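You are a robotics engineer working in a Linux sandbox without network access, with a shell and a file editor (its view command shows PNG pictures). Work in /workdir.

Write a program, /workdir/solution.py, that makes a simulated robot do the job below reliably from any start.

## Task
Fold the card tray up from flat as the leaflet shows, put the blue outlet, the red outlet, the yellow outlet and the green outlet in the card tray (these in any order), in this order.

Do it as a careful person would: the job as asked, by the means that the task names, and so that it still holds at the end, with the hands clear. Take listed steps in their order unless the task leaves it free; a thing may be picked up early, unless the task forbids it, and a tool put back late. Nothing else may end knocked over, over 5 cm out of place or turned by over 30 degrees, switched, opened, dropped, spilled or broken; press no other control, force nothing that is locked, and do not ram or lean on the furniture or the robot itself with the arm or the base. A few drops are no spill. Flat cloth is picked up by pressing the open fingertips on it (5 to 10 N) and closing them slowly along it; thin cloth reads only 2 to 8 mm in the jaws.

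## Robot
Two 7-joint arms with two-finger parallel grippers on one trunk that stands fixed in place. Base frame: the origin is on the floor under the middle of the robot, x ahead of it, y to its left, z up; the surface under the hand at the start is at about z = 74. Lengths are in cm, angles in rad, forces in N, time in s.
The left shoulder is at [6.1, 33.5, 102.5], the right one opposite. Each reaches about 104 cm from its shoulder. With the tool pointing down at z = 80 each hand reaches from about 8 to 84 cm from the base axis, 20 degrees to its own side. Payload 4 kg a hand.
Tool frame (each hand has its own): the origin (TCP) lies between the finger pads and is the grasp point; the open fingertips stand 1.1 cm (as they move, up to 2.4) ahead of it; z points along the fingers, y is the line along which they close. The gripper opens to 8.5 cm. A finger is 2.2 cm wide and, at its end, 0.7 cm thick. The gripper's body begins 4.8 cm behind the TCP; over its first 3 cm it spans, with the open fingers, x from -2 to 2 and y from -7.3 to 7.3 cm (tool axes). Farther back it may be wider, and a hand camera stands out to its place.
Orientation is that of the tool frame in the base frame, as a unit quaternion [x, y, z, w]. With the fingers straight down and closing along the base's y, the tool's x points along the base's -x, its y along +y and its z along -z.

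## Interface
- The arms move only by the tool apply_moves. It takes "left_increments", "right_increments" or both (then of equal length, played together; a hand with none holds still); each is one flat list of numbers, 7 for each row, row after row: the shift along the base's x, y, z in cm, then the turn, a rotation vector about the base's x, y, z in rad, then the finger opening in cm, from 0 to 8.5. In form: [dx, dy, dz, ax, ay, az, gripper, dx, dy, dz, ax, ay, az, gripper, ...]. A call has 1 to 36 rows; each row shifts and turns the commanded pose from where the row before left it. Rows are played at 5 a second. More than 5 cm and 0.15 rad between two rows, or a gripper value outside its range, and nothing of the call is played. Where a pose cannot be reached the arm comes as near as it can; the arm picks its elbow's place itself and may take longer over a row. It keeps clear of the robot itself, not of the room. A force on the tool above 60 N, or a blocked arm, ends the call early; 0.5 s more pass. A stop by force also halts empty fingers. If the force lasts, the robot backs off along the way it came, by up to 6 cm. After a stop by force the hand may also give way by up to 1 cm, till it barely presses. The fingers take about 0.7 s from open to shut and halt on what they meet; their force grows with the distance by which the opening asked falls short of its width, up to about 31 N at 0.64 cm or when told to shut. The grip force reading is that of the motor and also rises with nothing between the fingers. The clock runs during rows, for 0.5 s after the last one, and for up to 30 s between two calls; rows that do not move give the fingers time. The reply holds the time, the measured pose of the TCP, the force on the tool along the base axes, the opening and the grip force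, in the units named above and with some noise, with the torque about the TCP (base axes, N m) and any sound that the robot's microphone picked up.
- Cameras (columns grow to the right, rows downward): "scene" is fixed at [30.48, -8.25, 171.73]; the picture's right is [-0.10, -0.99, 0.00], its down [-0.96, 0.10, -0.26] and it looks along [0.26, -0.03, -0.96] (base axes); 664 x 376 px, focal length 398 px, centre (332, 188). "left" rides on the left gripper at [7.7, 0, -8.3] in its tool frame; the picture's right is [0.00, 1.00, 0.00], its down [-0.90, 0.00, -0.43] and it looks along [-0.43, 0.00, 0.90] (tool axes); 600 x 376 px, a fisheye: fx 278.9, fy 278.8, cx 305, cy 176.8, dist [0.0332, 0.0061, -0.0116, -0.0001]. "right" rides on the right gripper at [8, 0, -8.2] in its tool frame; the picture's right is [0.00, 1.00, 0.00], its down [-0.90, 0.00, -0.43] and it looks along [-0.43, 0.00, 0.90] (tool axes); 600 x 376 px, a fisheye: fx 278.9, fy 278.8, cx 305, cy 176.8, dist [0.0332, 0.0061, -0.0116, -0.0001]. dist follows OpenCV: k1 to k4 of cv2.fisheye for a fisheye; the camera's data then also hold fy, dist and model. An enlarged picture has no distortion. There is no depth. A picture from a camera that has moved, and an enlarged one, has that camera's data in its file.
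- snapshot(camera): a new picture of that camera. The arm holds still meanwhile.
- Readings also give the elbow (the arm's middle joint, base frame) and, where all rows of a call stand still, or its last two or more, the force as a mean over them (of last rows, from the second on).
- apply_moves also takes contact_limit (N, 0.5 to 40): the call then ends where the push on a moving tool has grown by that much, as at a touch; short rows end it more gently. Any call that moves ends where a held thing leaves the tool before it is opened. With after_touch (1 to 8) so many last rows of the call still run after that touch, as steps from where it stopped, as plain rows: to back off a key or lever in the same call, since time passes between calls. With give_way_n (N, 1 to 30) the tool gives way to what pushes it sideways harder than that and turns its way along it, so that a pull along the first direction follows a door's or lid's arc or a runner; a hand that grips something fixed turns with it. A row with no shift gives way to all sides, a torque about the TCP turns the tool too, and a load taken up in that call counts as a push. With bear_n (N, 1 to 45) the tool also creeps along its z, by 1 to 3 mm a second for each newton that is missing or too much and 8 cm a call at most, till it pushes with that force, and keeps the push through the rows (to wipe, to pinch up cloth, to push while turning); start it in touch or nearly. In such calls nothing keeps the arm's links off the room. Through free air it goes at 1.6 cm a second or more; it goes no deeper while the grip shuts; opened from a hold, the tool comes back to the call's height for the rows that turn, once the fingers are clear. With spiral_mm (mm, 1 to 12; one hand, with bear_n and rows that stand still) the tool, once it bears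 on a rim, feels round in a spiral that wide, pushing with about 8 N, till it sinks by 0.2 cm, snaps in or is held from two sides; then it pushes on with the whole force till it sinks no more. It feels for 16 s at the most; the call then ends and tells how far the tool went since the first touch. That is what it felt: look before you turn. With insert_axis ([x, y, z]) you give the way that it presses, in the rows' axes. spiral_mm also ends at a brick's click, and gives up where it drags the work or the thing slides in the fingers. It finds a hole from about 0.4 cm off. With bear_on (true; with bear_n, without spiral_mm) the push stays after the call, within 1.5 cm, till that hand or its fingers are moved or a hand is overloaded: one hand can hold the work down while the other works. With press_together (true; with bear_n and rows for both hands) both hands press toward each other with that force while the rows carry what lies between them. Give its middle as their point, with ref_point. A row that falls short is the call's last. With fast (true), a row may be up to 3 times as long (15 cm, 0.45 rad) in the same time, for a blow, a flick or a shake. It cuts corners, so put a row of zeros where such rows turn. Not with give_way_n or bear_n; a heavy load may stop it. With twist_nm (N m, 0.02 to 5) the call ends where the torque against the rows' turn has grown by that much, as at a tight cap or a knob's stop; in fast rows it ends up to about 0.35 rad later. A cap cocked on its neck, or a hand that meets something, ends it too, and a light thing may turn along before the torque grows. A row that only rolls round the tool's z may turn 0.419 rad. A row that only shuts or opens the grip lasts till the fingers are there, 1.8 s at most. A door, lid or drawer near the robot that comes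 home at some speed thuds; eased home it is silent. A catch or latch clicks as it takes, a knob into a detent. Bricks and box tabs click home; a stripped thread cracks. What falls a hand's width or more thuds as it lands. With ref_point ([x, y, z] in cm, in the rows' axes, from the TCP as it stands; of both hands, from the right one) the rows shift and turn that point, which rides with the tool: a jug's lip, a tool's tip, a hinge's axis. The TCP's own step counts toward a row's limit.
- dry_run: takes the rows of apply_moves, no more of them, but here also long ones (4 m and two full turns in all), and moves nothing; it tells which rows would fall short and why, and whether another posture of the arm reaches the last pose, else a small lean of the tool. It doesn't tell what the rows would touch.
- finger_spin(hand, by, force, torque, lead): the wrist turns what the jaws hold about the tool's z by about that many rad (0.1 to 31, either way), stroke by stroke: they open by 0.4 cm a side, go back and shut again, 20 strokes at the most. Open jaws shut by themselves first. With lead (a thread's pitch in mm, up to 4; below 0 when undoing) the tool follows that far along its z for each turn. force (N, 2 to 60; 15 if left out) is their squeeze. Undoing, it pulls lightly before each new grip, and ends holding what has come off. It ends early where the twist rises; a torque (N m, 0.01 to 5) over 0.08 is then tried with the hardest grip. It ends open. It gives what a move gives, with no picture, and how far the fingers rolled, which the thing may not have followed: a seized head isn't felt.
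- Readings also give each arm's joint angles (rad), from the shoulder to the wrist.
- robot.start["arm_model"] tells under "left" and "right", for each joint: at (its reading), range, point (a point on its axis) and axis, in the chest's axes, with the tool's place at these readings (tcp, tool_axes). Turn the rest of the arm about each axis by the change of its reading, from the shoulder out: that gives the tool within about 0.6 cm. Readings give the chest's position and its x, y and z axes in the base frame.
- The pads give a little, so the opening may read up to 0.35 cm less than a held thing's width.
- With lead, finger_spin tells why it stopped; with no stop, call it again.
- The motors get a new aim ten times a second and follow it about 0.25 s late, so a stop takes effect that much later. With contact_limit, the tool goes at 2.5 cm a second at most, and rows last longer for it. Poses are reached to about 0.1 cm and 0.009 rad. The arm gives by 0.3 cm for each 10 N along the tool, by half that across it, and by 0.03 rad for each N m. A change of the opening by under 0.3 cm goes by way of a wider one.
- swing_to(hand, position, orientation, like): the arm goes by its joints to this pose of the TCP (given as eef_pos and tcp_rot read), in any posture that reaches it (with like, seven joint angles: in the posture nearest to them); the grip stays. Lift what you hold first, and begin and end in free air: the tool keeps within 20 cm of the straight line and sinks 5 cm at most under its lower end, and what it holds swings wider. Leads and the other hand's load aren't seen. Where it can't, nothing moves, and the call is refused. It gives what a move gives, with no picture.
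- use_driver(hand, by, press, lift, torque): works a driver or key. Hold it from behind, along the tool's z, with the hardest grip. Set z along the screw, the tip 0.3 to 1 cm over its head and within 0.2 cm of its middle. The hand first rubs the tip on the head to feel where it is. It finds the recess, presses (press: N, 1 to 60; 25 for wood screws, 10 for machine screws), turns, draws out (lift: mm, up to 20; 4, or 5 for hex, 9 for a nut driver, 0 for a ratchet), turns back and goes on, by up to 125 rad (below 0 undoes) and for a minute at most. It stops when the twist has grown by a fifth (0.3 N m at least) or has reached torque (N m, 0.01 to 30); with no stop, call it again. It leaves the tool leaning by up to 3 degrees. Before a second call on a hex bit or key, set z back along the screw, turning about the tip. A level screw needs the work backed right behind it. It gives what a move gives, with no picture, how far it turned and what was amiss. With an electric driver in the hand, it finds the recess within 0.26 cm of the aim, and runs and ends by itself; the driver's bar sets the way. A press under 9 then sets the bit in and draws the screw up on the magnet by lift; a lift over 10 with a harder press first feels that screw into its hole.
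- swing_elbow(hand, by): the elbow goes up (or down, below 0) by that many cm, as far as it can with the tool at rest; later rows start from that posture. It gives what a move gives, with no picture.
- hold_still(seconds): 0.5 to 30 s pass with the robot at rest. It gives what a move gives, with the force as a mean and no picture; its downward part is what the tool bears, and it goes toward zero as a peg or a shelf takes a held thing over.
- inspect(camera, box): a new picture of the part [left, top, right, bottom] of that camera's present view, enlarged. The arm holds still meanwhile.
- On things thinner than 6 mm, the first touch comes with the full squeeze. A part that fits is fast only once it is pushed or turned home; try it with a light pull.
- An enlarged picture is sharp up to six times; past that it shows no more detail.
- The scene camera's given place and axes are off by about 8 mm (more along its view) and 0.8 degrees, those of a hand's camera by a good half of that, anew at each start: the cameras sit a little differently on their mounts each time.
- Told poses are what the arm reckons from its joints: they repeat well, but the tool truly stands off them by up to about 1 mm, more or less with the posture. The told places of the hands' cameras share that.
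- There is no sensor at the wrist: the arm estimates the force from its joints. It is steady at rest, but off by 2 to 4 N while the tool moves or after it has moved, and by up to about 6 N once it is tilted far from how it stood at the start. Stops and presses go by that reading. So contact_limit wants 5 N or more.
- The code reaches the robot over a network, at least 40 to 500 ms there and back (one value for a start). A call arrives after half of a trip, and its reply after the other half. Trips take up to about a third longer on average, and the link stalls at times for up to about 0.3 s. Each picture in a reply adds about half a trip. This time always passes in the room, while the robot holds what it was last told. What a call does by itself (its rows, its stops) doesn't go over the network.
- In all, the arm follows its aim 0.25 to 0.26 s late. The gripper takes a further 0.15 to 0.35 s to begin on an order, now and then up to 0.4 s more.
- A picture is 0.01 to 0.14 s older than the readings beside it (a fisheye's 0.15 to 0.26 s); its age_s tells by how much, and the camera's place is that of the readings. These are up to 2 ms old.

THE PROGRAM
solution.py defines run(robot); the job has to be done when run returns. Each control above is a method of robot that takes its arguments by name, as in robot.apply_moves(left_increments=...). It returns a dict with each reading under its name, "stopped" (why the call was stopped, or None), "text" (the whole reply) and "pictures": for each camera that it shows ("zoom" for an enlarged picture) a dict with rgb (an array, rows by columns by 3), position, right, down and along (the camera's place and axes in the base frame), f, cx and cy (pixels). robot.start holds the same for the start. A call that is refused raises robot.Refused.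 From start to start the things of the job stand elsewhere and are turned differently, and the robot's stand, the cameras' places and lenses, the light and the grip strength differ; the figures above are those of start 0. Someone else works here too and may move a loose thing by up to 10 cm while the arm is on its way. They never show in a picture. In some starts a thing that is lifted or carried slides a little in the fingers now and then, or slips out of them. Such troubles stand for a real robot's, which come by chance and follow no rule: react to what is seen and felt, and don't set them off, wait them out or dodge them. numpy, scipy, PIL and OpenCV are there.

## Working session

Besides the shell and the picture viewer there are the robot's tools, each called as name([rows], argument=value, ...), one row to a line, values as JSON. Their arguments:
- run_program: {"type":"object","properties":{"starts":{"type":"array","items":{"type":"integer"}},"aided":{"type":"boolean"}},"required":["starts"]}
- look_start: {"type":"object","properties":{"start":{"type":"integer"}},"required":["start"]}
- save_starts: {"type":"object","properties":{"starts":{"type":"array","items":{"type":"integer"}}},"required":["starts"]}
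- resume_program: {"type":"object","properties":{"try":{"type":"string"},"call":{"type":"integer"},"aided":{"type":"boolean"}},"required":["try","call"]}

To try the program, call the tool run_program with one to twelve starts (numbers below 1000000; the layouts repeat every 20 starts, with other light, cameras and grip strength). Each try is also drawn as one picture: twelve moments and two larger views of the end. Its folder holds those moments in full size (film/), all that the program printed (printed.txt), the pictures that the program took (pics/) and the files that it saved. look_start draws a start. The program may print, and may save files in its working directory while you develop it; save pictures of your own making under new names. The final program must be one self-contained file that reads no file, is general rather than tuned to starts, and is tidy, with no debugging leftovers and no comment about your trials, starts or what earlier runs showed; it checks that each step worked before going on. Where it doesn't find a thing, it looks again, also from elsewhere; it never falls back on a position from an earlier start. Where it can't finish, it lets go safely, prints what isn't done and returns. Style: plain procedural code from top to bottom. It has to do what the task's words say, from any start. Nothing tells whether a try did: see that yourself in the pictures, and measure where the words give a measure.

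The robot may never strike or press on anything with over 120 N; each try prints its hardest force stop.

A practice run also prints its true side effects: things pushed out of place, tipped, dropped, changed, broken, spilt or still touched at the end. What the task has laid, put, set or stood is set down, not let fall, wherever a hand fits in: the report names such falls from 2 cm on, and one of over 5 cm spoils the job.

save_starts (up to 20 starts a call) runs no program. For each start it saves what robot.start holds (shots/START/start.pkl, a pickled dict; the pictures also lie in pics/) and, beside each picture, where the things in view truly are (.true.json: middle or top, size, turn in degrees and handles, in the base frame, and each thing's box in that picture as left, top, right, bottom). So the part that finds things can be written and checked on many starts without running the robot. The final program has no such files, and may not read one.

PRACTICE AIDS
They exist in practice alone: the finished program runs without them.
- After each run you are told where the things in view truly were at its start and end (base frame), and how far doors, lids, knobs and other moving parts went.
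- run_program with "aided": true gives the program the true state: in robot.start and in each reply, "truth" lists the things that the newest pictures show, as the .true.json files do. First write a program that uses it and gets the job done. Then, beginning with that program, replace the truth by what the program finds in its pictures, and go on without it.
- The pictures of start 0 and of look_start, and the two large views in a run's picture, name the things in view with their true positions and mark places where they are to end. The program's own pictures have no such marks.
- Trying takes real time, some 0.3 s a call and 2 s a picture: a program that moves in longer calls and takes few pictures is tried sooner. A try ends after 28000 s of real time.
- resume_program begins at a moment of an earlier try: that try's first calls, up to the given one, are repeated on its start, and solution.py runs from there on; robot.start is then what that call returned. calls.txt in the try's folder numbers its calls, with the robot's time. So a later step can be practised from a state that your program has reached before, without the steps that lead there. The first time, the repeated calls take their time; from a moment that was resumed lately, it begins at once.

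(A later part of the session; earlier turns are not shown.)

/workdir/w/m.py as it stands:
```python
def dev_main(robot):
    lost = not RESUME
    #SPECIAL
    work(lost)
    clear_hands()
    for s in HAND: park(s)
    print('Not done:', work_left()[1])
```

```bash
cd /workdir/w; cat p1.py p2.py
```

```text
"""Fold the card tray as the leaflet shows, then put the four outlets in it.

Lengths are in cm, angles in degrees. The tray frame has its origin on the
table under the middle of the tray's floor; u runs along the tray to the
robot's right, v away from the robot. A side s is +1 (right) or -1 (left); a
long wall w is -1 (front) or +1 (back). One hand pins the floor to the table
while the other one folds.
"""
import re
from itertools import product

import cv2
import numpy as np
from scipy.optimize import least_squares
from scipy.spatial.transform import Rotation

HAND = {1: 'right', -1: 'left'}
U, V, Z = np.eye(3)
TABLE = 74.0
SHOULDER = {s: np.array([6.1, -33.5 * s, 102.5]) for s in HAND}
WRIST = 31.0                    # from the wrist's centre to the TCP
NEAR, FAR = 25.4, 71.0          # usable span from shoulder to wrist
ELBOW_OUT = [-0.9, 1.1, -1.5, 1.9, 1.2, 1.2, -1.3]
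ELBOW_UP = [-0.3, 1.0, -0.9, 1.9, 0.6, 0.7, -0.8]

S = {}                          # the robot and what is known of the room


class Trouble(Exception):
    """A step cannot be finished."""


# ---------------------------------------------------------------- geometry

def vec(*parts):
    return np.array(parts, float)


def unit(a):
    return a / np.linalg.norm(a, axis=-1, keepdims=True)


def sin(angle):
    return np.sin(np.radians(angle))


def cos(angle):
    return np.cos(np.radians(angle))


def turn(axis, angle):
    return Rotation.from_rotvec(unit(axis) * np.radians(angle)).as_matrix()


def tool_axes(fingers, camera):
    """Tool orientation from where the fingers and the camera's side point."""
    z = unit(fingers)
    x = unit(camera - z * (camera @ z))
    return np.column_stack([x, np.cross(z, x), z])


def tip_ahead(opening):
    """How far the fingertips stand ahead of the TCP."""
    return np.sqrt(5.68 ** 2 - (opening / 2 - 0.544) ** 2) - 3.254


def to_base(points, place):
    """Points of a frame that stands on the table at place = (x, y, yaw)."""
    return points @ turn(Z, place[2]).T + vec(place[0], place[1], TABLE)


def from_base(points, place):
    return (points - vec(place[0], place[1], TABLE)) @ turn(Z, place[2])


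def at(tip, axes, opening=0.0, place=None):
    """Hand pose for fingertips and axes given in the tray's or another frame."""
    place = S['tray'] if place is None else place
    axes = turn(Z, place[2]) @ axes
    tcp = to_base(vec(*tip), place) - axes[:, 2] * tip_ahead(opening)
    return tcp, axes, opening


def azimuth(s, axes):
    """How far a hand's camera side is turned inward from straight ahead."""
    return (np.degrees(np.arctan2(s * axes[1, 0], axes[0, 0])) + 120) % 360 - 120


# ------------------------------------------------------------------ moving

def note(reply):
    S['now'] = reply
    S['clicks'] += sum(line.count('click') for line in reply['text'].split('\n')
                       if line.startswith('heard'))
    return reply


def pose(s):
    now, hand = S['now'], HAND[s]
    return (vec(*now[hand + '_eef_pos']),
            Rotation.from_quat(now[hand + '_tcp_rot']).as_matrix())


def opening(s):
    return S['now'][HAND[s] + '_opening']


def fingertips(s):
    tcp, axes = pose(s)
    return from_base(tcp + axes[:, 2] * tip_ahead(opening(s)), S['tray'])


def settle(s):
    """Count the next moves from where the hand really stands."""
    S['aim'][s] = (*pose(s), S['aim'][s][2])


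def between(a, b, step, twist):
    """Poses from a (left out) to b, one row apart."""
    spin = Rotation.from_matrix(b[1] @ a[1].T).as_rotvec()
    count = int(np.ceil(max(1, np.linalg.norm(b[0] - a[0]) / step,
                            np.linalg.norm(spin) / twist)))
    return [(a[0] + k * (b[0] - a[0]),
             Rotation.from_rotvec(k * spin).as_matrix() @ a[1],
             a[2] + k * (b[2] - a[2])) for k in np.arange(1, count + 1) / count]


def go(s, way, step=3.0, twist=0.14, **options):
    """Lead a hand through poses. Tell whether a touch ended the way."""
    todo = []
    for a, b in zip([S['aim'][s]] + way, way):
        todo += between(a, b, step, twist)
    while todo:
        batch, todo = todo[:36], todo[36:]
        rows = []
        for a, b in zip([S['aim'][s]] + batch, batch):
            spin = Rotation.from_matrix(b[1] @ a[1].T).as_rotvec()
            rows += [*(b[0] - a[0]), *spin, np.clip(b[2], 0, 8.5)]
        rows = {HAND[s] + '_increments': [float(x) for x in rows]}
        stop = note(S['robot'].apply_moves(**rows, **options))['stopped']
        if not stop:
            S['aim'][s] = batch[-1]
            tcp, axes = pose(s)
            if (np.linalg.norm(tcp - batch[-1][0]) > 2.0
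                    or np.linalg.norm(axes - batch[-1][1]) > 0.3):
                settle(s)
                raise Trouble('the %s hand fell short of its aim' % HAND[s])
            continue
        row = re.search(r'row (\d+)', stop)
        done = min(int(row.group(1)), len(batch)) if row else len(batch)
        S['aim'][s] = (*pose(s), batch[max(done, 1) - 1][2])
        if 'as much as was asked' in stop:
            return True
        if 'held thing' not in stop:
            raise Trouble('the %s hand was stopped: %s' % (HAND[s], stop))
        if S['load']:
            raise Trouble('the outlet slipped out of the fingers')
        # Card that springs off the fingers is reported like a lost load.
        rest = batch[done:] + todo or batch[-1:]
        return go(s, rest, step, twist, **options)
    return False


def glide(s, way, limit=10):
    """Move where the way should be free, and give up at any touch."""
    if go(s, way, step=0.5, contact_limit=limit):
        raise Trouble('the %s hand met something on its way' % HAND[s])


def shift(s, by, **options):
    tcp, axes, grip = S['aim'][s]
    return go(s, [(tcp + by, axes, grip)], **options)


def rise(s, height):
    """Draw the hand back along its fingers till the TCP is that high; a wrist that
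    has turned nearly to its end turns back a little."""
    tcp, axes, grip = S['aim'][s]
    missing = TABLE + height - tcp[2]
    roll = S['now'][HAND[s] + '_joint angles'][6]
    if missing > 0.1:
        back = turn(Z, -15 * s * np.sign(roll) * (abs(roll) > 2.95))
        go(s, [(tcp + axes[:, 2] * missing / axes[2, 2], back @ axes, grip)])
        settle(s)


def swing(s, target, posture=ELBOW_OUT):
    """Go by the joints through free air, into a posture with room to turn."""
    tcp, axes, _ = target
    roll = posture[6] + np.radians(azimuth(s, axes))
    note(S['robot'].swing_to(
        hand=HAND[s], position=tcp.tolist(), like=posture[:6] + [float(roll)],
        orientation=Rotation.from_matrix(axes).as_quat().tolist()))
    settle(s)
    go(s, [target])
    settle(s)


def park(s):
    """Take a hand out of the other one's way."""
    spot = vec(38, -52 * s, TABLE + 30)
    if np.linalg.norm(pose(s)[0] - spot) > 1:
        rise(s, 17)
        swing(s, (spot, tool_axes(-Z, -U), 8.5))


def wait(seconds):
    note(S['robot'].hold_still(seconds=seconds))


# ------------------------------------------------------------------ seeing

# Panels of the flat blank's quarter u > 0, v > 0, and the hinges that carry them.
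CARD = 0.3
FLOOR = [(10.8, 6.65)]
WALL = [(10.5, 6.65), (10.5, 13.43)]
EAR = [(10.5, 6.9), (10.5, 13.25), (14.1, 13.03), (16.75, 11.68), (16.75, 7.25),
       (16.4, 6.9)]
OUTER = [(10.8, 6.8), (17.6, 6.8)]
STRIP = [(17.6, 6.37), (18.35, 6.37)]
INNER = [(18.35, 6.37), (24.92, 6.1)]
TAB = [(24.9, 2.35), (24.9, 4.65), (25.15, 4.55), (25.15, 2.45)]
BROWN = 0.375                   # the card's tint, counted from the table's


def slab(corners, mirror=(1, 1)):
    corners = np.vstack([corners, np.multiply(corners, mirror)])
    return np.array([(u, v, z) for u, v in corners for z in (0, CARD)])


def fold_u(points, u, angle):
    line = vec(u, 0, CARD / 2)
    return (points - line) @ turn(-V, angle).T + line


def fold_v(points, v, angle):
    line = vec(0, v, CARD / 2)
    return (points - line) @ turn(U, angle).T + line


def panels(folds):
    """(corners in the tray frame, whether its place is known) of each panel."""
    locked = any(folds['top', s] == 90 for s in HAND)
    found = [(slab(FLOOR + [(-10.8, 6.65)], (1, -1)), False)]
    for w in (-1, 1):
        angle = folds['wall', w]
        wall = fold_v(slab(WALL, (-1, 1)), 6.65, angle)
        found.append((wall * [1, w, 1], angle == 0 or locked))
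        for s in HAND:
            ear = fold_v(fold_u(slab(EAR), 10.5, folds['ear', s, w]), 6.65, angle)
            found.append((ear * [s, w, 1], angle == 0))
    for s in HAND:
        angle, top = folds['end', s], folds['top', s]
        rolled = [slab(INNER, (1, -1)), slab(TAB), slab(TAB) * [1, -1, 1]]
        rolled = [fold_u(part, 18.35, top) for part in rolled]
        rolled = [fold_u(part, 17.6, top) for part in rolled + [slab(STRIP, (1, -1))]]
        for part in rolled + [slab(OUTER, (1, -1))]:
            found.append((fold_u(part, 10.8, angle) * [s, 1, 1],
                          angle == 0 or top == 90))
    return found


def tint(rgb):
    return np.log(rgb[..., 0] / rgb[..., 2])


def learn_cast(s, rgb):
    """Find the colour in which a camera shows the grey table: of all its pictures so
    far, a common tint beside which that of the card is common too."""
    pixels = cv2.blur(rgb, (4, 4))[::8, ::8].reshape(-1, 3)
    pixels = S['pixels'][s] = np.vstack([S['pixels'][s], pixels[pixels.min(1) > 50]])
    tints = tint(pixels)

    def near(value):
        return abs(tints - value) < 0.03

    greys = pixels[near(max(np.arange(-0.6, 0.8, 0.01),
                            key=lambda grey: near(grey).sum() * near(grey + BROWN).sum()))]
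    if len(greys):
        S['cast'][s] = np.median(greys / greys.mean(1, keepdims=True), 0)


def look(s, box=None):
    """A picture of a hand's camera, or an enlarged part of it, in true colours."""
    wait(0.5)
    if box is None:
        view = S['robot'].snapshot(camera=HAND[s])['pictures'][HAND[s]]
        learn_cast(s, view['rgb'])
    else:
        view = S['robot'].inspect(camera=HAND[s], box=box)['pictures']['zoom']
    rgb = (view['rgb'] / S['cast'][s]).astype(np.float32)
    return dict(view, rgb=rgb, side=s, tool=pose(s)[1])


def eye(view):
    """Place and axes of the camera, with the error of its mount taken out."""
    mount = S['mount'][view['side']]
    axes = np.array([view['right'], view['down'], view['along']])
    spin = Rotation.from_rotvec(view['tool'] @ np.radians(mount[3:])).as_matrix()
    return view['position'] + view['tool'] @ mount[:3], axes @ spin.T


def project(view, points):
    """Pixels (column, row) of base-frame points."""
    centre, axes = eye(view)
    x, y, z = np.moveaxis((points - centre) @ axes.T, -1, 0)
    if view.get('model') == 'fisheye':
        radius = np.hypot(x, y) + 1e-9
        angle = np.minimum(np.arctan2(radius, z), 1.5)
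        scale = angle * np.polyval([*view['dist'][::-1], 1], angle ** 2) / radius
    else:
        scale = 1 / np.maximum(z, 1e-3)
    return np.stack([view['cx'] + view['f'] * x * scale,
                     view['cy'] + view.get('fy', view['f']) * y * scale], -1) - 0.5


def sample(image, pixels):
    pixels = pixels.astype(np.float32)
    return cv2.remap(image, pixels[..., 0], pixels[..., 1], cv2.INTER_LINEAR)


def level_map(view, image, centre, half, scale, height=0.0):
    """A picture redrawn on a level square; columns along x, rows along y."""
    line = np.arange(-half * scale, half * scale + 1) / scale
    x, y = np.meshgrid(centre[0] + line, centre[1] + line)
    return sample(image, project(view, np.dstack([x, y, 0 * x + TABLE + height])))


def card_map(view):
    """+1 where a picture shows brown card, -1 on grey, 0 where it cannot tell."""
    if 'card' not in view:
        rgb = cv2.GaussianBlur(view['rgb'], (0, 0), 0.7) + 1
        brown = tint(rgb) / BROWN
        green = np.log(rgb[..., 1] ** 2 / rgb[..., 0] / rgb[..., 2]) / 2
        dark = rgb.max(2) < 0.42 * np.percentile(rgb.max(2), 75)
        odd = dark | (brown > 2.15) | (brown < -0.8) | (abs(green) > 0.2)
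        odd = cv2.morphologyEx(odd.astype(np.uint8), cv2.MORPH_OPEN, np.ones((4, 4)))
        odd = cv2.dilate(odd, np.ones((7, 7)))
        view['card'] = np.clip(2 * brown - 0.94, -1.3, 1.3) * (1 - odd)
    return view['card']


def cast(points, centre):
    """Where points seem to lie on the table, seen from centre."""
    stretch = (centre[2] - TABLE) / np.maximum(centre[2] - points[:, 2:], 1.0)
    return centre[:2] + (points[:, :2] - centre[:2]) * stretch


def drawing(view, place, parts, half, scale):
    """Convex parts (corners, shade) as the camera would see them, one over the
    other, drawn like a level map round place."""
    mask = np.zeros((2 * half * scale + 1,) * 2, np.uint8)
    centre = eye(view)[0]
    for corners, shade in parts:
        flat = (cast(to_base(corners, place), centre) - place[:2] + half) * scale
        hull = cv2.convexHull(np.round(flat * 16).astype(np.int32))
        cv2.fillConvexPoly(mask, hull, shade, shift=4)
    return mask.astype(np.float32)


def silhouette(view, place, folds, half, scale):
    return drawing(view, place, [(part, 1) for part, _ in panels(folds)], half, scale)


def search(views, maps, template, place, turns, scale):
    """Slide and turn a template over the views' level maps round place. Gives the
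    best score and its place."""
    best = (-np.inf, place)
    for yaw in place[2] + turns:
        score = sum(cv2.matchTemplate(seen, template(view, vec(*place[:2], yaw)),
                                      cv2.TM_CCORR) for view, seen in zip(views, maps))
        _, top, _, spot = cv2.minMaxLoc(score / len(views))
        if top > best[0]:
            best = (top, vec(*place[:2] + (vec(*spot) - len(score) // 2) / scale, yaw))
    return best


def search_tray(views, place, reach, swivel):
    def rim(view, place):
        mask = silhouette(view, place, S['folds'], 32, 2)
        mask -= cv2.blur(mask, (9, 9))
        return mask / abs(mask).sum()

    maps = [level_map(view, card_map(view), place, 32 + reach, 2) for view in views]
    return search(views, maps, rim, place, np.arange(-swivel, swivel + 1, 3), 2)


def outline(view, place):
    """Points on the known panels' edges that stand against the table, each with
    its edge's direction, in the tray frame."""
    centre = eye(view)[0]
    covered = silhouette(view, place, S['folds'], 45, 8)
    points, ways = [np.zeros((0, 3))], [np.zeros((0, 3))]
    for corners, known in panels(S['folds']):
        flat = cast(to_base(corners, place), centre)
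        ring = cv2.convexHull(flat.astype(np.float32), returnPoints=False).ravel()
        for i, j in zip(ring, np.roll(ring, -1)):
            length = np.linalg.norm(flat[j] - flat[i])
            if not known or length < 1.2:
                continue
            share = np.arange(0.4, length - 0.3, 0.4)[:, None] / length
            edge = corners[i] + share * (corners[j] - corners[i])
            outward = (flat[j] - flat[i])[::-1] * [1, -1] / length
            beside = cast(to_base(edge, place), centre) - place[:2] + 45
            free = sum(sample(covered, (beside + k * outward)[None] * 8)[0]
                       for k in (0.22, 0.6, 1.0)) < 0.2
            points.append(edge[free])
            ways.append(np.tile(unit(corners[j] - corners[i]), (free.sum(), 1)))
    return np.vstack(points), np.vstack(ways)


def edges(view, place, reach):
    """Outline points, the pixels at which card ends near them, and the normals."""
    points, ways = outline(view, place)
    if not len(points):
        return points, points[:, :2], points[:, :2]
    pixels = project(view, to_base(points, place))
    along = unit(project(view, to_base(points + 0.1 * ways, place)) - pixels)
    normal = along[:, ::-1] * [-1, 1]
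    steps = np.arange(-reach - 3, reach + 3.1, 0.5)
    lines = pixels[:, None] + steps[:, None] * normal[:, None]
    cut = sample(card_map(view), lines)
    # Wood has the card's tint but is lighter.
    wood = cut.min(1) > 0.4
    cut[wood] = -6 * np.log(sample(view['rgb'], lines).mean(2) + 1)[wood]
    peak = (cut[:, :-12] - cut[:, 12:] - 0.01 * abs(steps[6:-6])).argmax(1)
    cut = np.take_along_axis(cut, peak[:, None] + np.arange(13), 1)
    good = np.where(wood, cut[:, 0] - cut[:, -1] > 0.8,
                    (cut[:, 0] > 0.4) & (cut[:, -1] < -0.4))
    level = (cut[good] - cut[good, -1:]) / (cut[good, :1] - cut[good, -1:])
    offset = steps[peak[good]] + 0.5 * level.sum(1) - 0.25
    return points[good], pixels[good] + offset[:, None] * normal[good], normal[good]


def fit_tray(views, place, mounts=False):
    """Lay the outline exactly on the card's edges; with mounts, also find how the
    hand cameras sit. Gives the place and the length of edge that bears it out in
    the least certain direction."""
    def misses(values):
        if mounts:
            S['mount'] = {1: values[3:9], -1: values[9:]}
        off = [((project(view, to_base(points, values)) - pixels) * normal).sum(1)
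               for view, (points, pixels, normal) in zip(views, found)]
        return np.concatenate(off + [values[3:], 0.3 * (values[:3] - place)])

    values = np.r_[place, S['mount'][1], S['mount'][-1]][:15 if mounts else 3]
    for reach in (14, 7, 3) if mounts else (10, 4, 2):
        found = [edges(view, values[:3], reach) for view in views]
        values = least_squares(misses, values, loss='cauchy', f_scale=reach / 4).x
    agree = abs(misses(values)[:-len(values)]) < 1.5
    normals = np.vstack([normal for _, _, normal in found])[agree]
    return values[:3], 0.4 * np.linalg.eigvalsh(normals.T @ normals)[0]


def fold_angle(view, hinge, angles):
    """The angle of one hinge at which the silhouette agrees best with a view."""
    seen = level_map(view, card_map(view), S['tray'], 40, 4)
    scores = [(seen * silhouette(view, S['tray'], {**S['folds'], hinge: angle}, 40, 4))
              .sum() for angle in angles]
    return angles[int(np.argmax(scores))]
```

```bash
cd /workdir/w; cat p3.py; cat e.py; cat mk.sh; cat t20.py | head -40
```

```text
# -------------------------------------------------------- finding the tray

def overview(s, height=17, u=20):
    """Where a hand waits; its camera then sees its end of the tray from inside."""
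    return at((u * s, 0, height), tool_axes(-Z, -s * U), 8.5)


def withdraw(s):
    rise(s, 17)
    swing(s, overview(s))


def locate_tray(s, viewpoint):
    """Update the tray's place from a viewpoint over it, or else from higher up."""
    for lift in (0, 10, 10):
        go(s, [viewpoint(lift)])
        view = look(s)
        note_outlets(view)
        place = search_tray([view], S['tray'], 13, 36)[1]
        place = search_tray([view], place, 3, 6)[1]
        place, proof = max(fit_tray([view], S['tray']), fit_tray([view], place),
                           key=lambda fit: fit[1])
        if proof > 5:
            moved = np.linalg.norm((place - S['tray']) * [1, 1, 0.3])
            S['tray'] = place
            if moved < 3:
                return view
    raise Trouble('the tray is not where the %s hand looks' % HAND[s])


def find_tray(s):
    """Look at one end of the tray, or at the other if this one is half folded."""
    if 0 < S['folds']['top', s] < 90:
        s = -s
    u = 10 if S['folds']['top', s] == 90 else 20
    return locate_tray(s, lambda lift: overview(s, 17 + lift, u))


def survey():
    """Look over the table from high up for the tray and the outlets."""
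    area = (vec(48, 0, -90), 40, 90) if S['tray'] is None else (S['tray'], 15, 45)
    found, S['outlets'], S['views'] = False, {}, []
    for x, y in ((50, 20), (38, 14), (60, 28)):
        for s in HAND:
            swing(s, (vec(x, -s * y, TABLE + 34), tool_axes(-Z, -U), 8.5))
        views = [look(s) for s in HAND]
        S['views'] += views
        for view in views:
            note_outlets(view)
        score, place = search_tray(views, *area)
        if score > 0.15 and not found:
            found, S['tray'] = True, search_tray(views, place, 4, 6)[1]
        if found and len({*S['outlets'], *S['stowed']}) == len(COLOURS):
            break
    if not found:
        raise Trouble('the tray is nowhere to be seen')


def calibrate(attempt):
    """Learn how the hand cameras sit, from views of the flat blank."""
    views = []
    for s in HAND:
        for camera, height in ((V, 9), (V, 22), (-s * U, 17), (-V, 22), (-V, 9)):
            go(s, [at((18 * s, 0, height), tool_axes(-Z, camera), 8.5)])
            views.append(look(s))
        withdraw(s)
    S['mount'] = {s: np.zeros(6) for s in HAND}
    place = fit_tray(views, search_tray(views, S['tray'], 4, 6)[1], mounts=True)[0]
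    for view in views:
        alone, proof = fit_tray([view], place)
        if proof < 3 or np.linalg.norm(alone[:2] - place[:2]) > 0.6:
            S['mount'] = {s: np.zeros(6) for s in HAND}
            raise Trouble('the views of the blank do not agree')
    S['tray'] = place
    # The table is known to reach as far as what lies on it.
    corners = to_base(np.vstack([part for part, _ in panels(S['folds'])]), place)
    S['table'] = np.vstack([corners[:, :2], *S['outlets'].values()]).min(0)


# ------------------------------------------------------------- making room

# For a job at the right end, in the tray frame: where the wrist of the working
# hand goes, where that of the pinning hand stands, and the patch of table
# (u from, to, v from, to) that the fingers need.
NEEDS = {
    'front wall': ([(6, -15.5, 33), (-1, -14.5, 33), (0, -2.5, 35)],
                   (-14, 3, 32), (0, 12, -17, -13)),
    'back wall': ([(6, 15.5, 33), (-1, 14.5, 33), (0, 2.5, 35)],
                  (-14, -3, 32), (0, 12, 13, 17.5)),
    'ears': ([(15, -13.7, 35), (19.5, -9.5, 34), (19, -3, 34), (15, 14, 50)],
             (-16.5, 0, 31), (11, 19, -13, 13)),
    'end': ([(27, 2.5, 33), (26, 9, 33), (39, 0, 33), (34, 0, 42), (9, 0, 35),
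             (16, -8, 36)],
            (-16.5, 0, 31), (24, 29, -4, 9)),
}


def laid_out(points, places):
    """Points of the tray frame as x + iy in the base frame, for many places."""
    flat = np.array(points)[:, :2] @ [1, 1j]
    return (places @ [1, 1j, 0])[:, None] + np.outer(
        np.exp(1j * np.radians(places[:, 2])), flat)


def spare_reach(s, wrists, places):
    """How many cm an arm has to spare, near or far, with its wrist at these points."""
    wrists = np.array(wrists)
    span = np.hypot(abs(laid_out(wrists, places) - SHOULDER[s] @ [1, 1j, 0]),
                    TABLE + wrists[:, 2] - SHOULDER[s][2])
    return np.minimum(span.min(1) - NEAR, FAR - span.max(1))


def job_reach(job, s, places):
    worker, pinner, _ = NEEDS[job]
    return np.minimum(spare_reach(s, np.multiply(worker, [s, 1, 1]), places),
                      spare_reach(-s, np.multiply([pinner], [s, 1, 1]), places))


def gap_to_outlets(places, areas=()):
    """Least distance of the outlets from the card and from these areas."""
    areas = [*areas] + [(min(part[:, 0]), max(part[:, 0]), min(part[:, 1]),
                         max(part[:, 1])) for part, _ in panels(S['folds'])]
    gap = np.full(len(places), 99.0)
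    middle, spin = places @ [1, 1j, 0], np.exp(1j * np.radians(places[:, 2]))
    for x, y in S['outlets'].values():
        spot = (x + 1j * y - middle) / spin
        for u0, u1, v0, v1 in areas:
            nearest = np.clip(spot.real, u0, u1) + 1j * np.clip(spot.imag, v0, v1)
            gap = np.minimum(gap, abs(spot - nearest) - 3.8)
    return gap


def leeway(job, s, places):
    """By how many cm each place of the tray suits a job (below 0: it does not)."""
    u0, u1, v0, v1 = NEEDS[job][2]
    u0, u1 = sorted((s * u0, s * u1))
    corners = np.vstack([part for part, _ in panels(S['folds'])])
    lying = laid_out(corners[(corners[:, 2] < 0.01) & (corners[:, 1] > -6.9)], places)
    fingers = laid_out([(u0, v0), (u0, v1), (u1, v0), (u1, v1)], places)
    spare = [job_reach(job, s, places),
             gap_to_outlets(places, [(u0, u1, v0, v1)]) - 0.3,
             lying.real.min(1) - S['table'][0],
             lying.imag.min(1) - S['table'][1] + 1]
    if job == 'end':
        spare.append(fingers.imag.min(1) - S['table'][1] - 1)
    if job != 'back wall':
        spare.append((20 - abs(places[:, 2] + 90)) / 5)
    if S['outlets']:        # the leaflet stands behind the row of outlets
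        row = np.median([x for x, _ in S['outlets'].values()])
        spare.append(row - fingers.real.max(1))
    return np.min(spare, 0)


def best_place(jobs):
    """A place near by that suits the first job, and the later ones if it can."""
    here = S['tray']
    x, y, yaw = np.meshgrid(here[0] + np.arange(-12, 12.1, 0.5),
                            here[1] + np.arange(-15, 16), np.arange(-105, -74, 5))
    places = np.column_stack([x.ravel(), y.ravel(), yaw.ravel()])
    way = np.min([gap_to_outlets(here + k * (places - here))
                  for k in (0.15, 0.3, 0.5, 0.75)], 0)
    worth = 2 * np.minimum(way, np.minimum(gap_to_outlets(here[None]), 0.5))
    for (job, sides), weight in zip(jobs, [4] + [0.5] * len(jobs)):
        spare = np.max([leeway(job, s, places) for s in sides], 0)
        worth += weight * np.clip(spare, -0.5 if weight < 1 else None, 1)
    worth -= 0.08 * np.linalg.norm((places - here) * [1, 1, 0.3], axis=1)
    return places[worth.argmax()]


def pinch_wall(s, u, w, axes):
    """Take a long wall between the fingers, which sets it upright."""
    go(s, [at((u, 7.5 * w, 17), axes, 5), at((u, 7.5 * w, 10), axes, 5)])
    settle(s)
    glide(s, [at((u, 7.5 * w, 4.2), axes, 5)])
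    go(s, [at((u, 6.6 * w, 4.2), axes, 2)] * 2
       + [at((u, 6.6 * w, 4.2), axes, 0)] * 8, step=0.5)
    if not 0.1 < opening(s) < 0.6:
        raise Trouble('the long wall is not between the fingers')


def release_wall(s, u, w, axes):
    go(s, [at((u, 6.65 * w, 4.2), axes, 4)] * 5
       + [at((u, 7.1 * w, 4.2), axes, 4), at((u, 7.1 * w, 17), axes, 4)])


def make_room(jobs):
    """Unless the tray lies well for the next job, slide it by its front wall."""
    def spare(place):
        return max(leeway(jobs[0][0], s, place[None])[0] for s in jobs[0][1])

    if spare(S['tray']) > 0:
        return
    goal = best_place(jobs)
    if spare(goal) < spare(S['tray']) + 0.4:
        return
    ends = np.array([S['tray'], goal])
    s = max(HAND, key=lambda s: spare_reach(s, [(0, -7.5, 37)], ends).min())
    find_tray(s)
    park(-s)
    axes = tool_axes(-Z, -s * U)
    pinch_wall(s, 0, -1, axes)
    start = at((0, -6.65, 4.4), axes)
    S['tray'] = goal
    go(s, [start, at((0, -6.65, 4.4), axes), at((0, -6.65, 4.2), axes)],
       step=1, twist=0.05)
    release_wall(s, 0, -1, axes)
    withdraw(s)
    withdraw(-s)
    find_tray(s)
    if np.linalg.norm((S['tray'] - goal) * [1, 1, 0.3]) > 1.5:
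        raise Trouble('the tray did not follow the hand')


# ----------------------------------------------------------------- folding

def bear(s, force):
    """Have a hand push down with a force till it is next moved."""
    note(S['robot'].apply_moves(**{HAND[s] + '_increments': [0] * 21}, bear_n=force,
                                bear_on=True, insert_axis=[0, 0, -1]))
    tcp, axes = pose(s)
    S['aim'][s] = (tcp - force / 27 * Z, axes, 0)       # it is aimed into the table


def pin(s, spot, axes, posture, force):
    """Press the floor to the table with the hand opposite to side s."""
    find_tray(s)
    place = S['tray']
    swing(-s, at((*spot, 17), axes), posture)
    go(-s, [at((*spot, 9), axes)])
    glide(-s, [at((*spot, 2), axes)])
    if not go(-s, [at((*spot, -1), axes)], step=0.3, contact_limit=6):
        raise Trouble('the pinning hand felt no floor')
    bear(-s, force)
    if S['folds']['top', s] == 0:
        find_tray(s)
    if (np.linalg.norm((S['tray'] - place) * [1, 1, 0.2]) > 0.8
            or fingertips(-s)[2] > 1.3):
        raise Trouble('the floor is not pinned at the right spot')


def pin_inside(s, force):
    """Pin with the hand turned lengthwise, so that it fits between closed walls."""
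    axes = tool_axes(vec(s * sin(22), 0, -cos(22)), -s * U)
    pin(s, (-4 * s, 0), axes, ELBOW_UP, force)


def get_under(s, hinge, out, across, camera, length, squeeze):
    """Bring a finger under the edge of a panel that lies flat.

    One finger presses against the edge and lifts it by friction while the hand
    rolls so that the other one stays low; then the hand turns the low finger in
    under the edge. Gives a function for poses of that finger, and the roll."""
    span, up = 4.7, 1.15
    roll = np.degrees(np.arcsin((up - 0.2) / span))
    table = 0

    def finger(reach, height, yaw, tilt, lifter=0, lean=0):
        spin = (turn(np.cross(Z, out), lean) @ turn(np.cross(out, across), yaw)
                @ turn(np.cross(across, Z), tilt))
        face = spin @ (across * span * (lifter - 0.5) - 1.1 * out)
        spot = hinge + out * reach + Z * (table + height) + across * span * lifter
        return at(spot - face, spin @ tool_axes(-Z, camera), span - 0.7)

    go(s, [finger(length + 1.1, height, 5, 0, 1) for height in (17, 8)])
    settle(s)
    glide(s, [finger(length + 1.1, 0.8, 5, 0, 1)])
    if go(s, [finger(length + 1.1, -0.4, 5, 0, 1)], step=0.2, contact_limit=6):
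        table = fingertips(s)[2] + 0.03
    go(s, [finger(length + 1.1, 0, 5, 0, 1), finger(length - squeeze, 0, 5, 0, 1)],
       step=0.3)
    go(s, [finger(np.sqrt(length ** 2 - (up * k) ** 2) - squeeze, up * k, 5,
                  roll * (k - 0.15) / 0.85, 1) for k in (0.15, 0.5, 1)], step=0.15)
    reach = np.sqrt(length ** 2 - up ** 2) - squeeze
    go(s, [finger(reach, up, 0, roll, 1), finger(reach, 0.2, -5, roll)],
       step=0.15, twist=0.03)
    return finger, roll


def fold_wall(s, w, squeeze):
    """Raise a long wall and bend it far over, so that it stays upright."""
    def push(angle):
        return finger(5.3 * cos(angle) + 0.15 * sin(angle),
                      0.15 + 5.3 * sin(angle) - 0.15 * cos(angle),
                      0, np.interp(angle, [80, 120], [0, 10]))

    axes = tool_axes(vec(s * sin(20), 0, -cos(20)), V)
    pin(s, (-2.5 * s, -3 * w), axes, ELBOW_OUT, 40)
    swing(s, at((14 * s, 8 * w, 17), tool_axes(-Z, V), 4))
    hinge = vec(3.5 * s, 6.65 * w, 0)
    finger, roll = get_under(s, hinge, w * V, s * U, V, 6.78, squeeze)
    S['folds']['wall', w] = 88
    way = [finger(6.75 * cos(a) + 0.15 * sin(a) - np.interp(a, [30, 60], [0.5, 0.25]),
                  6.75 * sin(a) - 0.95, np.interp(a, [30, 60], [-5, 0]),
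                  np.interp(a, [20, 60], [roll, 0]))
           for a in (15, 20, 25, 30, 40, 50, 60)]
    go(s, way + [push(a) for a in np.linspace(80, 160, 8)], step=0.4)
    wait(8)
    go(s, [push(a) for a in np.linspace(160, 60, 7)], step=1.5)
    withdraw(s)
    angle = fold_angle(find_tray(s), ('wall', w), range(110, -1, -2))
    S['folds']['wall', w] = angle if angle > 8 else 0
    for side in HAND:
        S['folds']['ear', side, w] = -14 if angle > 8 else 0
    if angle < 76:
        raise Trouble('the long wall stands at only %d degrees' % angle)


def fold_ear(s, w):
    """Sweep an ear inward with the shut fingertips, low down, and hold it bent."""
    tips = np.array([(x, y * k, z) for x in (-1.1, 1.1) for k in (-1, 1)
                     for y, z in ((0.7, 0), (1.2, -0.6))])

    def push(angle, clear=0, height=1.5):
        radius = np.interp(angle, [45, 70, 115, 140], [4.5, 3.6, 3.6, 4.3])
        along = vec(s * cos(angle), -w * sin(angle), 0)
        behind = vec(s * sin(angle), w * cos(angle), 0)
        back = vec(s * sin(min(angle, 120)), w * cos(min(angle, 120)), 0)
        lean = np.interp(angle, [0, 45], [4, 12])
        axes = tool_axes(-Z * cos(lean) - back * sin(lean), -back)
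        offset = 0.15 + clear + max(tips @ axes.T @ behind)
        hinge = vec(10.5 * s, 6.85 * w, height)
        return at(hinge + along * radius + behind * offset, axes)

    swing(s, push(0, 3.2, 17))
    go(s, [push(0, 3.2, 9)])
    settle(s)
    glide(s, [push(0, 3.2, 6), push(0, 2.6)])
    S['folds']['ear', s, w] = 85
    go(s, [push(a) for a in np.linspace(0, 151, 16)], step=0.8)
    wait(6)
    go(s, [push(a) for a in np.linspace(151, 70, 7)] + [push(70, 0, 17)], step=1.5)


def fold_ears(s):
    pin_inside(s, 35)
    for w in (-1, 1):
        if S['folds']['ear', s, w] < 20:
            fold_ear(s, w)
    withdraw(s)
    view = find_tray(s)
    for w in (-1, 1):
        S['folds']['ear', s, w] = fold_angle(view, ('ear', s, w), [85, 10, 0, -15])
    if min(S['folds']['ear', s, w] for w in (-1, 1)) < 20:
        raise Trouble('an ear still stands out')


def raise_end(s, squeeze):
    """Stand the end flap up against the ears. At first its edge is carried along an
    arc, with the fingers leant like a shovel, so that the upper hinges do not curl."""
    def carry(angle):
        lean = np.interp(angle, [16, 30], [0, 30])
        return finger(13.6 * cos(angle) - 7.4 - 0.85 * sin(lean),
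                      13.6 * sin(angle) + 0.15 - 0.85 * cos(lean),
                      np.interp(angle, [25, 50], [-5, 0]),
< truncated 65 characters >=lean)

    def push(u, height, lean=0):
        return finger(u - 18.2, height, 0, 0, lean=lean)

    finger, roll = get_under(s, vec(18.2 * s, 4.7, 0), s * U, -V, -s * U, 6.72, squeeze)
    S['folds']['end', s], S['folds']['top', s] = 4, 10
    go(s, [carry(a) for a in (5.5, 10.5, 16)], step=0.3)
    go(s, [carry(a) for a in (23, 30, 40, 50)], step=0.4, twist=0.06)
    go(s, [push(16.9, 10.5, 15), push(14.2, 11.3), push(11.6, 11.8), push(8.5, 11.6)],
       step=0.6, twist=0.08)
    go(s, [push(23, 11.6), push(23, 17), overview(s)], step=1.5)
    S['folds']['end', s] = fold_angle(look(s), ('end', s), range(4, 75, 4))
    if S['folds']['end', s] < 26:
        raise Trouble('the end flap did not come up')


def roll_end(s):
    """Roll the inner wall over the ears and squeeze it home.

    One finger leads the inner wall round; the other one sets the outer wall
    upright before the inner one comes down."""
    def inner(u, height, gap, tilt):
        spot = (s * (u + gap / 2 * cos(tilt)), 0, height - gap / 2 * sin(tilt))
        return at(spot, tool_axes(vec(-s * sin(tilt), 0, -cos(tilt)), V), gap)

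    if S['folds']['top', s] < 30:
        lead = [(25, 19, 6, 12), (25, 7, 6, 12), (19, 9, 6, 12), (15, 10.7, 6, 12),
                (12, 11.2, 6, 14), (9.8, 11.3, 6.5, 18), (7.9, 10.3, 7, 22),
                (6.6, 8.6, 7, 24)]
    else:                   # already half rolled
        lead = [(12, 19, 8, 30), (12, 8.8, 8, 30), (10.5, 8.8, 8, 30)]
    go(s, [inner(*row) for row in lead[:2]])
    settle(s)
    S['folds']['end', s] = S['folds']['top', s] = 55
    go(s, [inner(*row) for row in lead[2:]], step=0.7)
    down = [(6.4, 8.3, 5.6, 24), (6.4, 8.3, 5.1, 24), (6.1, 7, 5.05, 12),
            (6.1, 5.75, 5, 4), (6.8, 3.9, 4.3, 0), (7.9, 2.4, 3.1, 0), (8.9, 2, 2.1, 0)]
    go(s, [inner(*row) for row in down], step=0.25, twist=0.04)
    for height in np.arange(2.2, 3.3, 0.25):
        go(s, [inner(10.45, height, 0, 0)] * 6)
        if opening(s) < 1.15:
            break
    thickness = opening(s)
    go(s, [inner(10.45, 1.9, 0, 0)], step=0.15)
    go(s, [inner(8.95, 1.9, 3, 0)] * 4)
    rise(s, 14)
    if thickness > 1.15:
        raise Trouble('the inner wall does not close on the ears')


def press_end(s):
    """Press on the rolled wall's top, so that its tabs snap into their slots."""
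    axes = tool_axes(-Z, -s * U)
    go(s, [at((10.45 * s, 0, 10), axes)])
    settle(s)
    if not go(s, [at((10.45 * s, 0, 6.3), axes)], step=0.2, contact_limit=8):
        raise Trouble('the end wall is not under the fingers')
    shift(s, -0.95 * Z, step=0.2)


def close_end(s, squeeze):
    folds = S['folds']
    pin_inside(s, 20)
    if folds['top', s] == folds['top', -s] == 0:
        for w in (-1, 1):
            axes = tool_axes(vec(-s * sin(15), 0.03 * w, -cos(15)), -s * U)
            pinch_wall(s, 6.5 * s, w, axes)
            release_wall(s, 6.5 * s, w, axes)
            folds['wall', w] = 88
        withdraw(s)
        find_tray(s)
    if folds['end', s] < 26:
        bear(-s, 40)
        raise_end(s, squeeze)
        bear(-s, 20)
    roll_end(s)
    press_end(s)
    S['presses'][s] += 1
    withdraw(s)
    withdraw(-s)
    folds.update({('end', s): 90, ('top', s): 90, ('wall', -1): 86, ('wall', 1): 86})
    angle = fold_angle(find_tray(s), ('end', s), range(90, 30, -4))
    # Each tab clicks once; a wall that stays up after three presses holds as well.
    tabs = 2 * sum(folds['top', side] == 90 for side in HAND)
    if angle < 80 or (S['clicks'] < tabs and S['presses'][s] < 3):
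        folds['end', s], folds['top', s] = angle, 55
        raise Trouble('the tabs are not in their slots')
    S['clicks'] = tabs


def jobs_left():
    """The folds still to be made in the leaflet's order, each with the sides from
    which it can be made."""
    folds = S['folds']
    jobs = [(job, (1, -1)) for job, w in (('front wall', -1), ('back wall', 1))
            if folds['wall', w] < 70]
    jobs += [('ears', (s,)) for s in HAND if min(folds['ear', s, w] for w in HAND) < 20]
    return jobs + [('end', (s,)) for s in HAND if folds['top', s] != 90]


def fold_next(attempt):
    """Make the next fold; each new attempt lifts the card's edge a little otherwise."""
    jobs = jobs_left()
    job, sides = jobs[0]
    squeeze = (0.67, 0.82, 0.52)[attempt % 3]
    if job == 'front wall':
        s = max(sides, key=lambda s: job_reach(job, s, S['tray'][None])[0])
    else:
        make_room(jobs)
        s = max(sides, key=lambda s: leeway(job, s, S['tray'][None])[0]
                + 0.01 * job_reach(job, s, S['tray'][None])[0])
    if job == 'ears':
        fold_ears(s)
    elif job == 'end':
        close_end(s, squeeze)
    else:
        fold_wall(s, 1 if job == 'back wall' else -1, squeeze)
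    withdraw(-s)




# ======================================================== dev harness
import pickle, base64, traceback, time
np.set_printoptions(suppress=True, precision=2, linewidth=200)
RESUME = None
DROP = 0
import builtins
def print(*a):
    with open('log.txt', 'a') as f: builtins.print(*a, file=f)
    if str(a[0]).startswith(('Trying', 'Not', 'All', 'The', "['")): builtins.print('[%d]' % DEV['n'], *a)
DEV = dict(n=0, T={}, fresh=set(), views=[], states=[], F=0)
class Proxy:
    def __init__(s, r): s.r = r; s.start = r.start; s.Refused = r.Refused; s.take(r.start)
    def take(s, x):
        DEV['fresh'] = {t['name'] for t in x.get('truth') or []}
        for t in x.get('truth') or []: DEV['T'][t['name']] = t
    def __getattr__(s, k):
        def f(**a):
            DEV['n'] += 1
            x = dev_drop(s.r, a) if k == 'apply_moves' and DROP else None
            x = x or getattr(s.r, k)(**a); s.take(x)
            if x.get('stopped') and 'as much as' not in x['stopped']: print('   [%d] STOP' % DEV['n'], x['stopped'][:90])
            F = [np.linalg.norm(x.get(h + '_ft_force', 0)) for h in ('left', 'right')]
            if max(F) > 46: print('   [%d] force' % DEV['n'], x['left_ft_force'], x['right_ft_force'])
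            for l in x['text'].split('\n'):
                if l.startswith('heard') or 'out of reach' in l or 'fell short' in l: print('   [%d]' % DEV['n'], l[:150])
            return x
        return f
def short(n): return ''.join(w[0] for w in n.split()[2:]).upper()
def truth_line():
    T = DEV['T']; t = T.get('card tray')
    if not t: return ''
    e = S['tray'] - vec(*t['centre'][:2], t['yaw']); e[2] = (e[2] + 90) % 180 - 90
    return 'err%s%s ' % (e.round(2).tolist(), '' if 'card tray' in DEV['fresh'] else '?') + ' '.join('%s=%.0f' % (short(n), T[n]['now']) for n in sorted(T) if 'now' in T[n] and n in DEV['fresh'] and abs(T[n]['now']) > 0.5)
def wrap(name, before=None, after=None):
    f = globals()[name]
    def g(*a, **k):
        if before: before(*a, **k)
        r = f(*a, **k)
        if after: after(r, *a, **k)
        return r
    globals()[name] = g
def keep(v, *a, **k):
    DEV['views'].append(dict(v, n=DEV['n'], truth=dict(DEV['T']), folds=dict(S['folds']), tray=S['tray'], mount=dict(S['mount']), rgb=cv2.imencode('.png', v['rgb'].clip(0, 255).astype(np.uint8))[1]))
def check(label):
    DEV['states'].append((DEV['n'], label, pickle.dumps({k: v for k, v in S.items() if k not in ('robot', 'now', 'views', 'pixels')})))
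    print('== [%d] t=%.0f' % (DEV['n'], S['now']['clock']), label)
wrap('look', after=keep)
wrap('locate_tray', after=lambda r, s, v: print('  see%+d' % s, S['tray'].round(1).tolist(), truth_line()))
wrap('fold_angle', after=lambda r, v, h, a: print('   angle', h, r))
wrap('calibrate', after=lambda r, a: print('  cal', S['mount'][1], S['mount'][-1], truth_line()))
for nm in ('fold_wall', 'fold_ears', 'close_end', 'raise_end', 'roll_end', 'stow'):
    if nm in globals(): wrap(nm, before=lambda *a, nm=nm: check(nm + str(a if nm != 'make_room' else a[0][0])))
wrap('pinch_wall', after=lambda r, *a: print('   pinch', opening(a[0])))
wrap('pin', after=lambda r, s, *a: print('   pinned', fingertips(-s), np.round(S['now'][HAND[-s] + '_joint angles'], 1).tolist()))
def offs(r, s, *a, **k):
    d = pose(s)[0] - S['aim'][s][0]
    if np.linalg.norm(d) > 0.45: print('   [%d] off%+d' % (DEV['n'], s), (d @ turn(Z, S['tray'][2])).round(1), 'F', (vec(*S['now'][HAND[s] + '_ft_force']) @ turn(Z, S['tray'][2])).round(0))
if 0: wrap('go', after=offs)
def truth_outlets(view):
    for c in COLOURS:
        if c + ' outlet' in DEV['T']: S['outlets'][c] = vec(*DEV['T'][c + ' outlet']['centre'][:2])
final_run = globals().get('run')
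def run(robot):
    robot = Proxy(robot)
    try:
        begin(robot)
        if RESUME:
            DEV['n'] = RESUME[0]; S.update(pickle.loads(base64.b64decode(RESUME[1])))
        dev_main(robot)
    except Exception:
        e = traceback.format_exc().split('\n'); print([l.split(' in ')[-1] for l in e if 'File' in l], e[-2])
    pickle.dump(dict(views=DEV['views'], states=DEV['states']), open('dev.pkl', 'wb'))
def angles(s):
    T = DEV['T']; side = HAND[s]
    g = lambda n: T.get('card tray ' + n, {}).get('now', float('nan'))
    return 'O%.0f S%.0f I%.0f ears %.0f %.0f walls %.0f %.0f' % tuple(g(n) for n in (side + ' outer wall', side + ' wall top', side + ' inner wall', side + ' front ear', side + ' back ear', 'front wall', 'back wall'))
def trace(on=True):
    plain = go
    def stepped(s, way, *a, **k):
        if DEV.get('inside') or 'contact_limit' in k: return plain(s, way, *a, **k)
        DEV['inside'] = 1
        for i, p in enumerate(way):
            if i + 1 < len(way) and np.allclose(way[i + 1][0], p[0]): continue
            r = plain(s, [p] * sum(np.allclose(q[0], p[0]) for q in way), *a, **k)
            print('  [%d] tip' % DEV['n'], fingertips(s).round(1)[[0, 2]], 'g%.2f' % opening(s), 'F', (vec(*S['now'][HAND[s] + '_ft_force']) @ turn(Z, S['tray'][2])).round(0)[[0, 2]], angles(s))
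        DEV['inside'] = 0
        return r
    globals()['go'] = stepped

def true_body(c):
    t = DEV['T'].get(c + ' outlet')
    return None if not t else np.r_[vec(*t['centre'][:2]) + 0.6 * vec(-sin(t['yaw']), cos(t['yaw'])), t['yaw'] + 90, t['centre'][2], t.get('tilt', 0)]
def exam(r, s, c):
    t = true_body(c); r, fallen = r
    if fallen: print('  fallen', DEV['T'].get(c + ' outlet'))
    print('  exam', c, s, r.round(1).tolist(), '' if t is None else 'err %s %.1f' % ((r[:2] - t[:2]).round(2).tolist(), (r[2] - t[2] + 90) % 180 - 90), 'q7 %.1f' % S['now'][HAND[s] + '_joint angles'][6])
wrap('examine', after=exam)
wrap('lower', after=lambda r, s, t: print('   [%d] lower %.2f g%.2f' % (DEV['n'], r, opening(s)), S['now'][HAND[s] + '_ft_force']))

def dev_drop(r, a):
    """Open the fingers somewhere on the way, once for each outlet."""
    if not S.get('load') or DEV.get('colour') in DEV.setdefault('dropped', set()): return None
    rng = DEV.setdefault('rng', np.random.default_rng(int(abs(S['tray'][0]) * 1e4) + DROP))
    key = [k for k in a if k.endswith('increments')][0]; rows = np.array(a[key]).reshape(-1, 7)
    travel = np.linalg.norm(rows[:, :2].sum(0))
    if 'contact_limit' in a: k = rng.integers(0, 8)
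    elif travel > 6 and rng.random() < 0.8: k = max(len(rows) - 1 - rng.integers(0, 5), 0)
    else: return None
    DEV['dropped'].add(DEV['colour'])
    rows = rows[:k + 4].copy(); rows[k:, 6] = 7
    r.apply_moves(**{key: rows.ravel().tolist()})
    x = r.apply_moves(**{key: [0.0] * 35}); DEV['n'] += 1
    x['stopped'] = 'stopped in row %d: the held thing left the tool' % (k + 1)
    print('   DROP', DEV['colour'], 'lowering' if 'contact_limit' in a else 'row %d of %d' % (k, len(a[key]) // 7), from_base(vec(*x[key.split('_')[0] + '_eef_pos']), S['tray']).round(1))
    return x
def landed(colour):
    DEV['colour'] = colour; t = DEV['T'].get(colour + ' outlet')
    if t and colour in S['handled']: print('   LANDED', colour, from_base(vec(*t['centre']), S['tray']).round(1), 'yaw %.0f' % (t['yaw'] - S['tray'][2]), 'tilt', t.get('tilt'))
wrap('stow', before=landed)
def after_press(r, s):
    print('   pressed', fingertips(s).round(2), 'F', S['now'][HAND[s] + '_ft_force'], 'clicks', S['clicks'])
wrap('press_end', after=after_press)
def watch(r, s, way, *a, **k):
    if len(way) == 6 and way[0][2] == 0 and np.allclose(way[0][0], way[-1][0]): print('   closed', fingertips(s).round(2), 'g%.2f' % opening(s), 'F', (vec(*S['now'][HAND[s] + '_ft_force']) @ turn(Z, S['tray'][2])).round(0))
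    if k.get('contact_limit') == 8: print('   touch', fingertips(s).round(2))
wrap('go', after=watch)
wrap('raise_end', after=lambda r, s, q: print('   raised', angles(s)))
cd /workdir
if [ "$1" = final ]; then cat w/p[1-4].py > solution.py; else cat w/p[1-4].py w/e.py w/m.py > solution.py; fi
if [ -n "$2" ]; then python3 - $1 $2 <<'Q'
import pickle,sys,base64,glob
st=[x for x in pickle.load(open(glob.glob('runs/%s*/dev.pkl'%sys.argv[1])[0],'rb'))['states'] if x[0]==int(sys.argv[2])][-1]
print(st[:2]); open('solution.py','a').write('\nRESUME=(%d,%r)\n'%(st[0],base64.b64encode(st[2]).decode()))
Q
fi
if [ -n "$DROP" ]; then echo "DROP=$DROP" >> solution.py; fi
python3 -c "import ast;ast.parse(open('solution.py').read())"
"""offline calibrate on a final-build run: t20.py RUN"""
import sys, glob, json, numpy as np, cv2
src=''.join(open('/workdir/w/p%d.py'%i).read() for i in (1,2,3,4)); exec(src)
np.set_printoptions(suppress=True, precision=2, linewidth=200)
CAM={1:(8,0,-8.2),-1:(7.7,0,-8.3)}
def load(f):
    j=json.load(open(f[:-4]+'.json')); v={k:(np.array(x) if isinstance(x,list) else x) for k,x in j.items()}
    v['rgb']=cv2.imread(f)[...,::-1].copy(); v['side']=1 if 'right' in f.split('/')[-1] else -1
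    A=np.array([v['right'],v['down'],v['along']]); B=np.array([[0,1,0],[-.9,0,-.43],[-.43,0,.9]]); B=unit(B)
    v['tool']=A.T@B; v['name']=f.split('/')[-1]; return v
def init():
    S.update(mount={s:np.zeros(6) for s in HAND},outlets={},stowed={},tray=None)
    S['folds'] = {(part, s): 0 for part in ('wall', 'end', 'top') for s in HAND}
    S['folds'].update({('ear', s, w): 0 for s in HAND for w in HAND})
def views_of(run):
    return [load(f) for f in sorted(glob.glob(glob.glob('/workdir/runs/%s*'%run)[0]+'/pics/*.png')) if 'scene' not in f and 'zoom' not in f and not f.split('/')[-1].startswith('000')]
if __name__=='__main__':
    init(); vs=views_of(sys.argv[1])
    sc,pl=search_tray(vs[:2],vec(48,0,-90),40,90); pl=search_tray(vs[:2],pl,4,6)[1]; print(sc,pl)
    views=vs[2:12]
    place = fit_tray(views, search_tray(views, pl, 4, 6)[1], mounts=True)[0]; print(place,S['mount'])
    ims=[]
    for v in views:
        a,p=fit_tray([v],place); print(v['name'],a-place,round(p,1))
        im=v['rgb'][...,::-1].copy(); pts,pix,n=edges(v,place,2)
        for q in pix: cv2.circle(im,tuple(np.round(q).astype(int)),1,(0,255,0),-1)
        c=((card_map(v)+1.3)/2.6*255).astype(np.uint8)
        ims.append(cv2.resize(np.hstack([im,cv2.cvtColor(c,cv2.COLOR_GRAY2BGR)]),None,fx=.6,fy=.6,interpolation=cv2.INTER_AREA))
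    cv2.imwrite('/workdir/w/o.png',np.hstack([np.vstack(ims[:5]),np.vstack(ims[5:])]))
```

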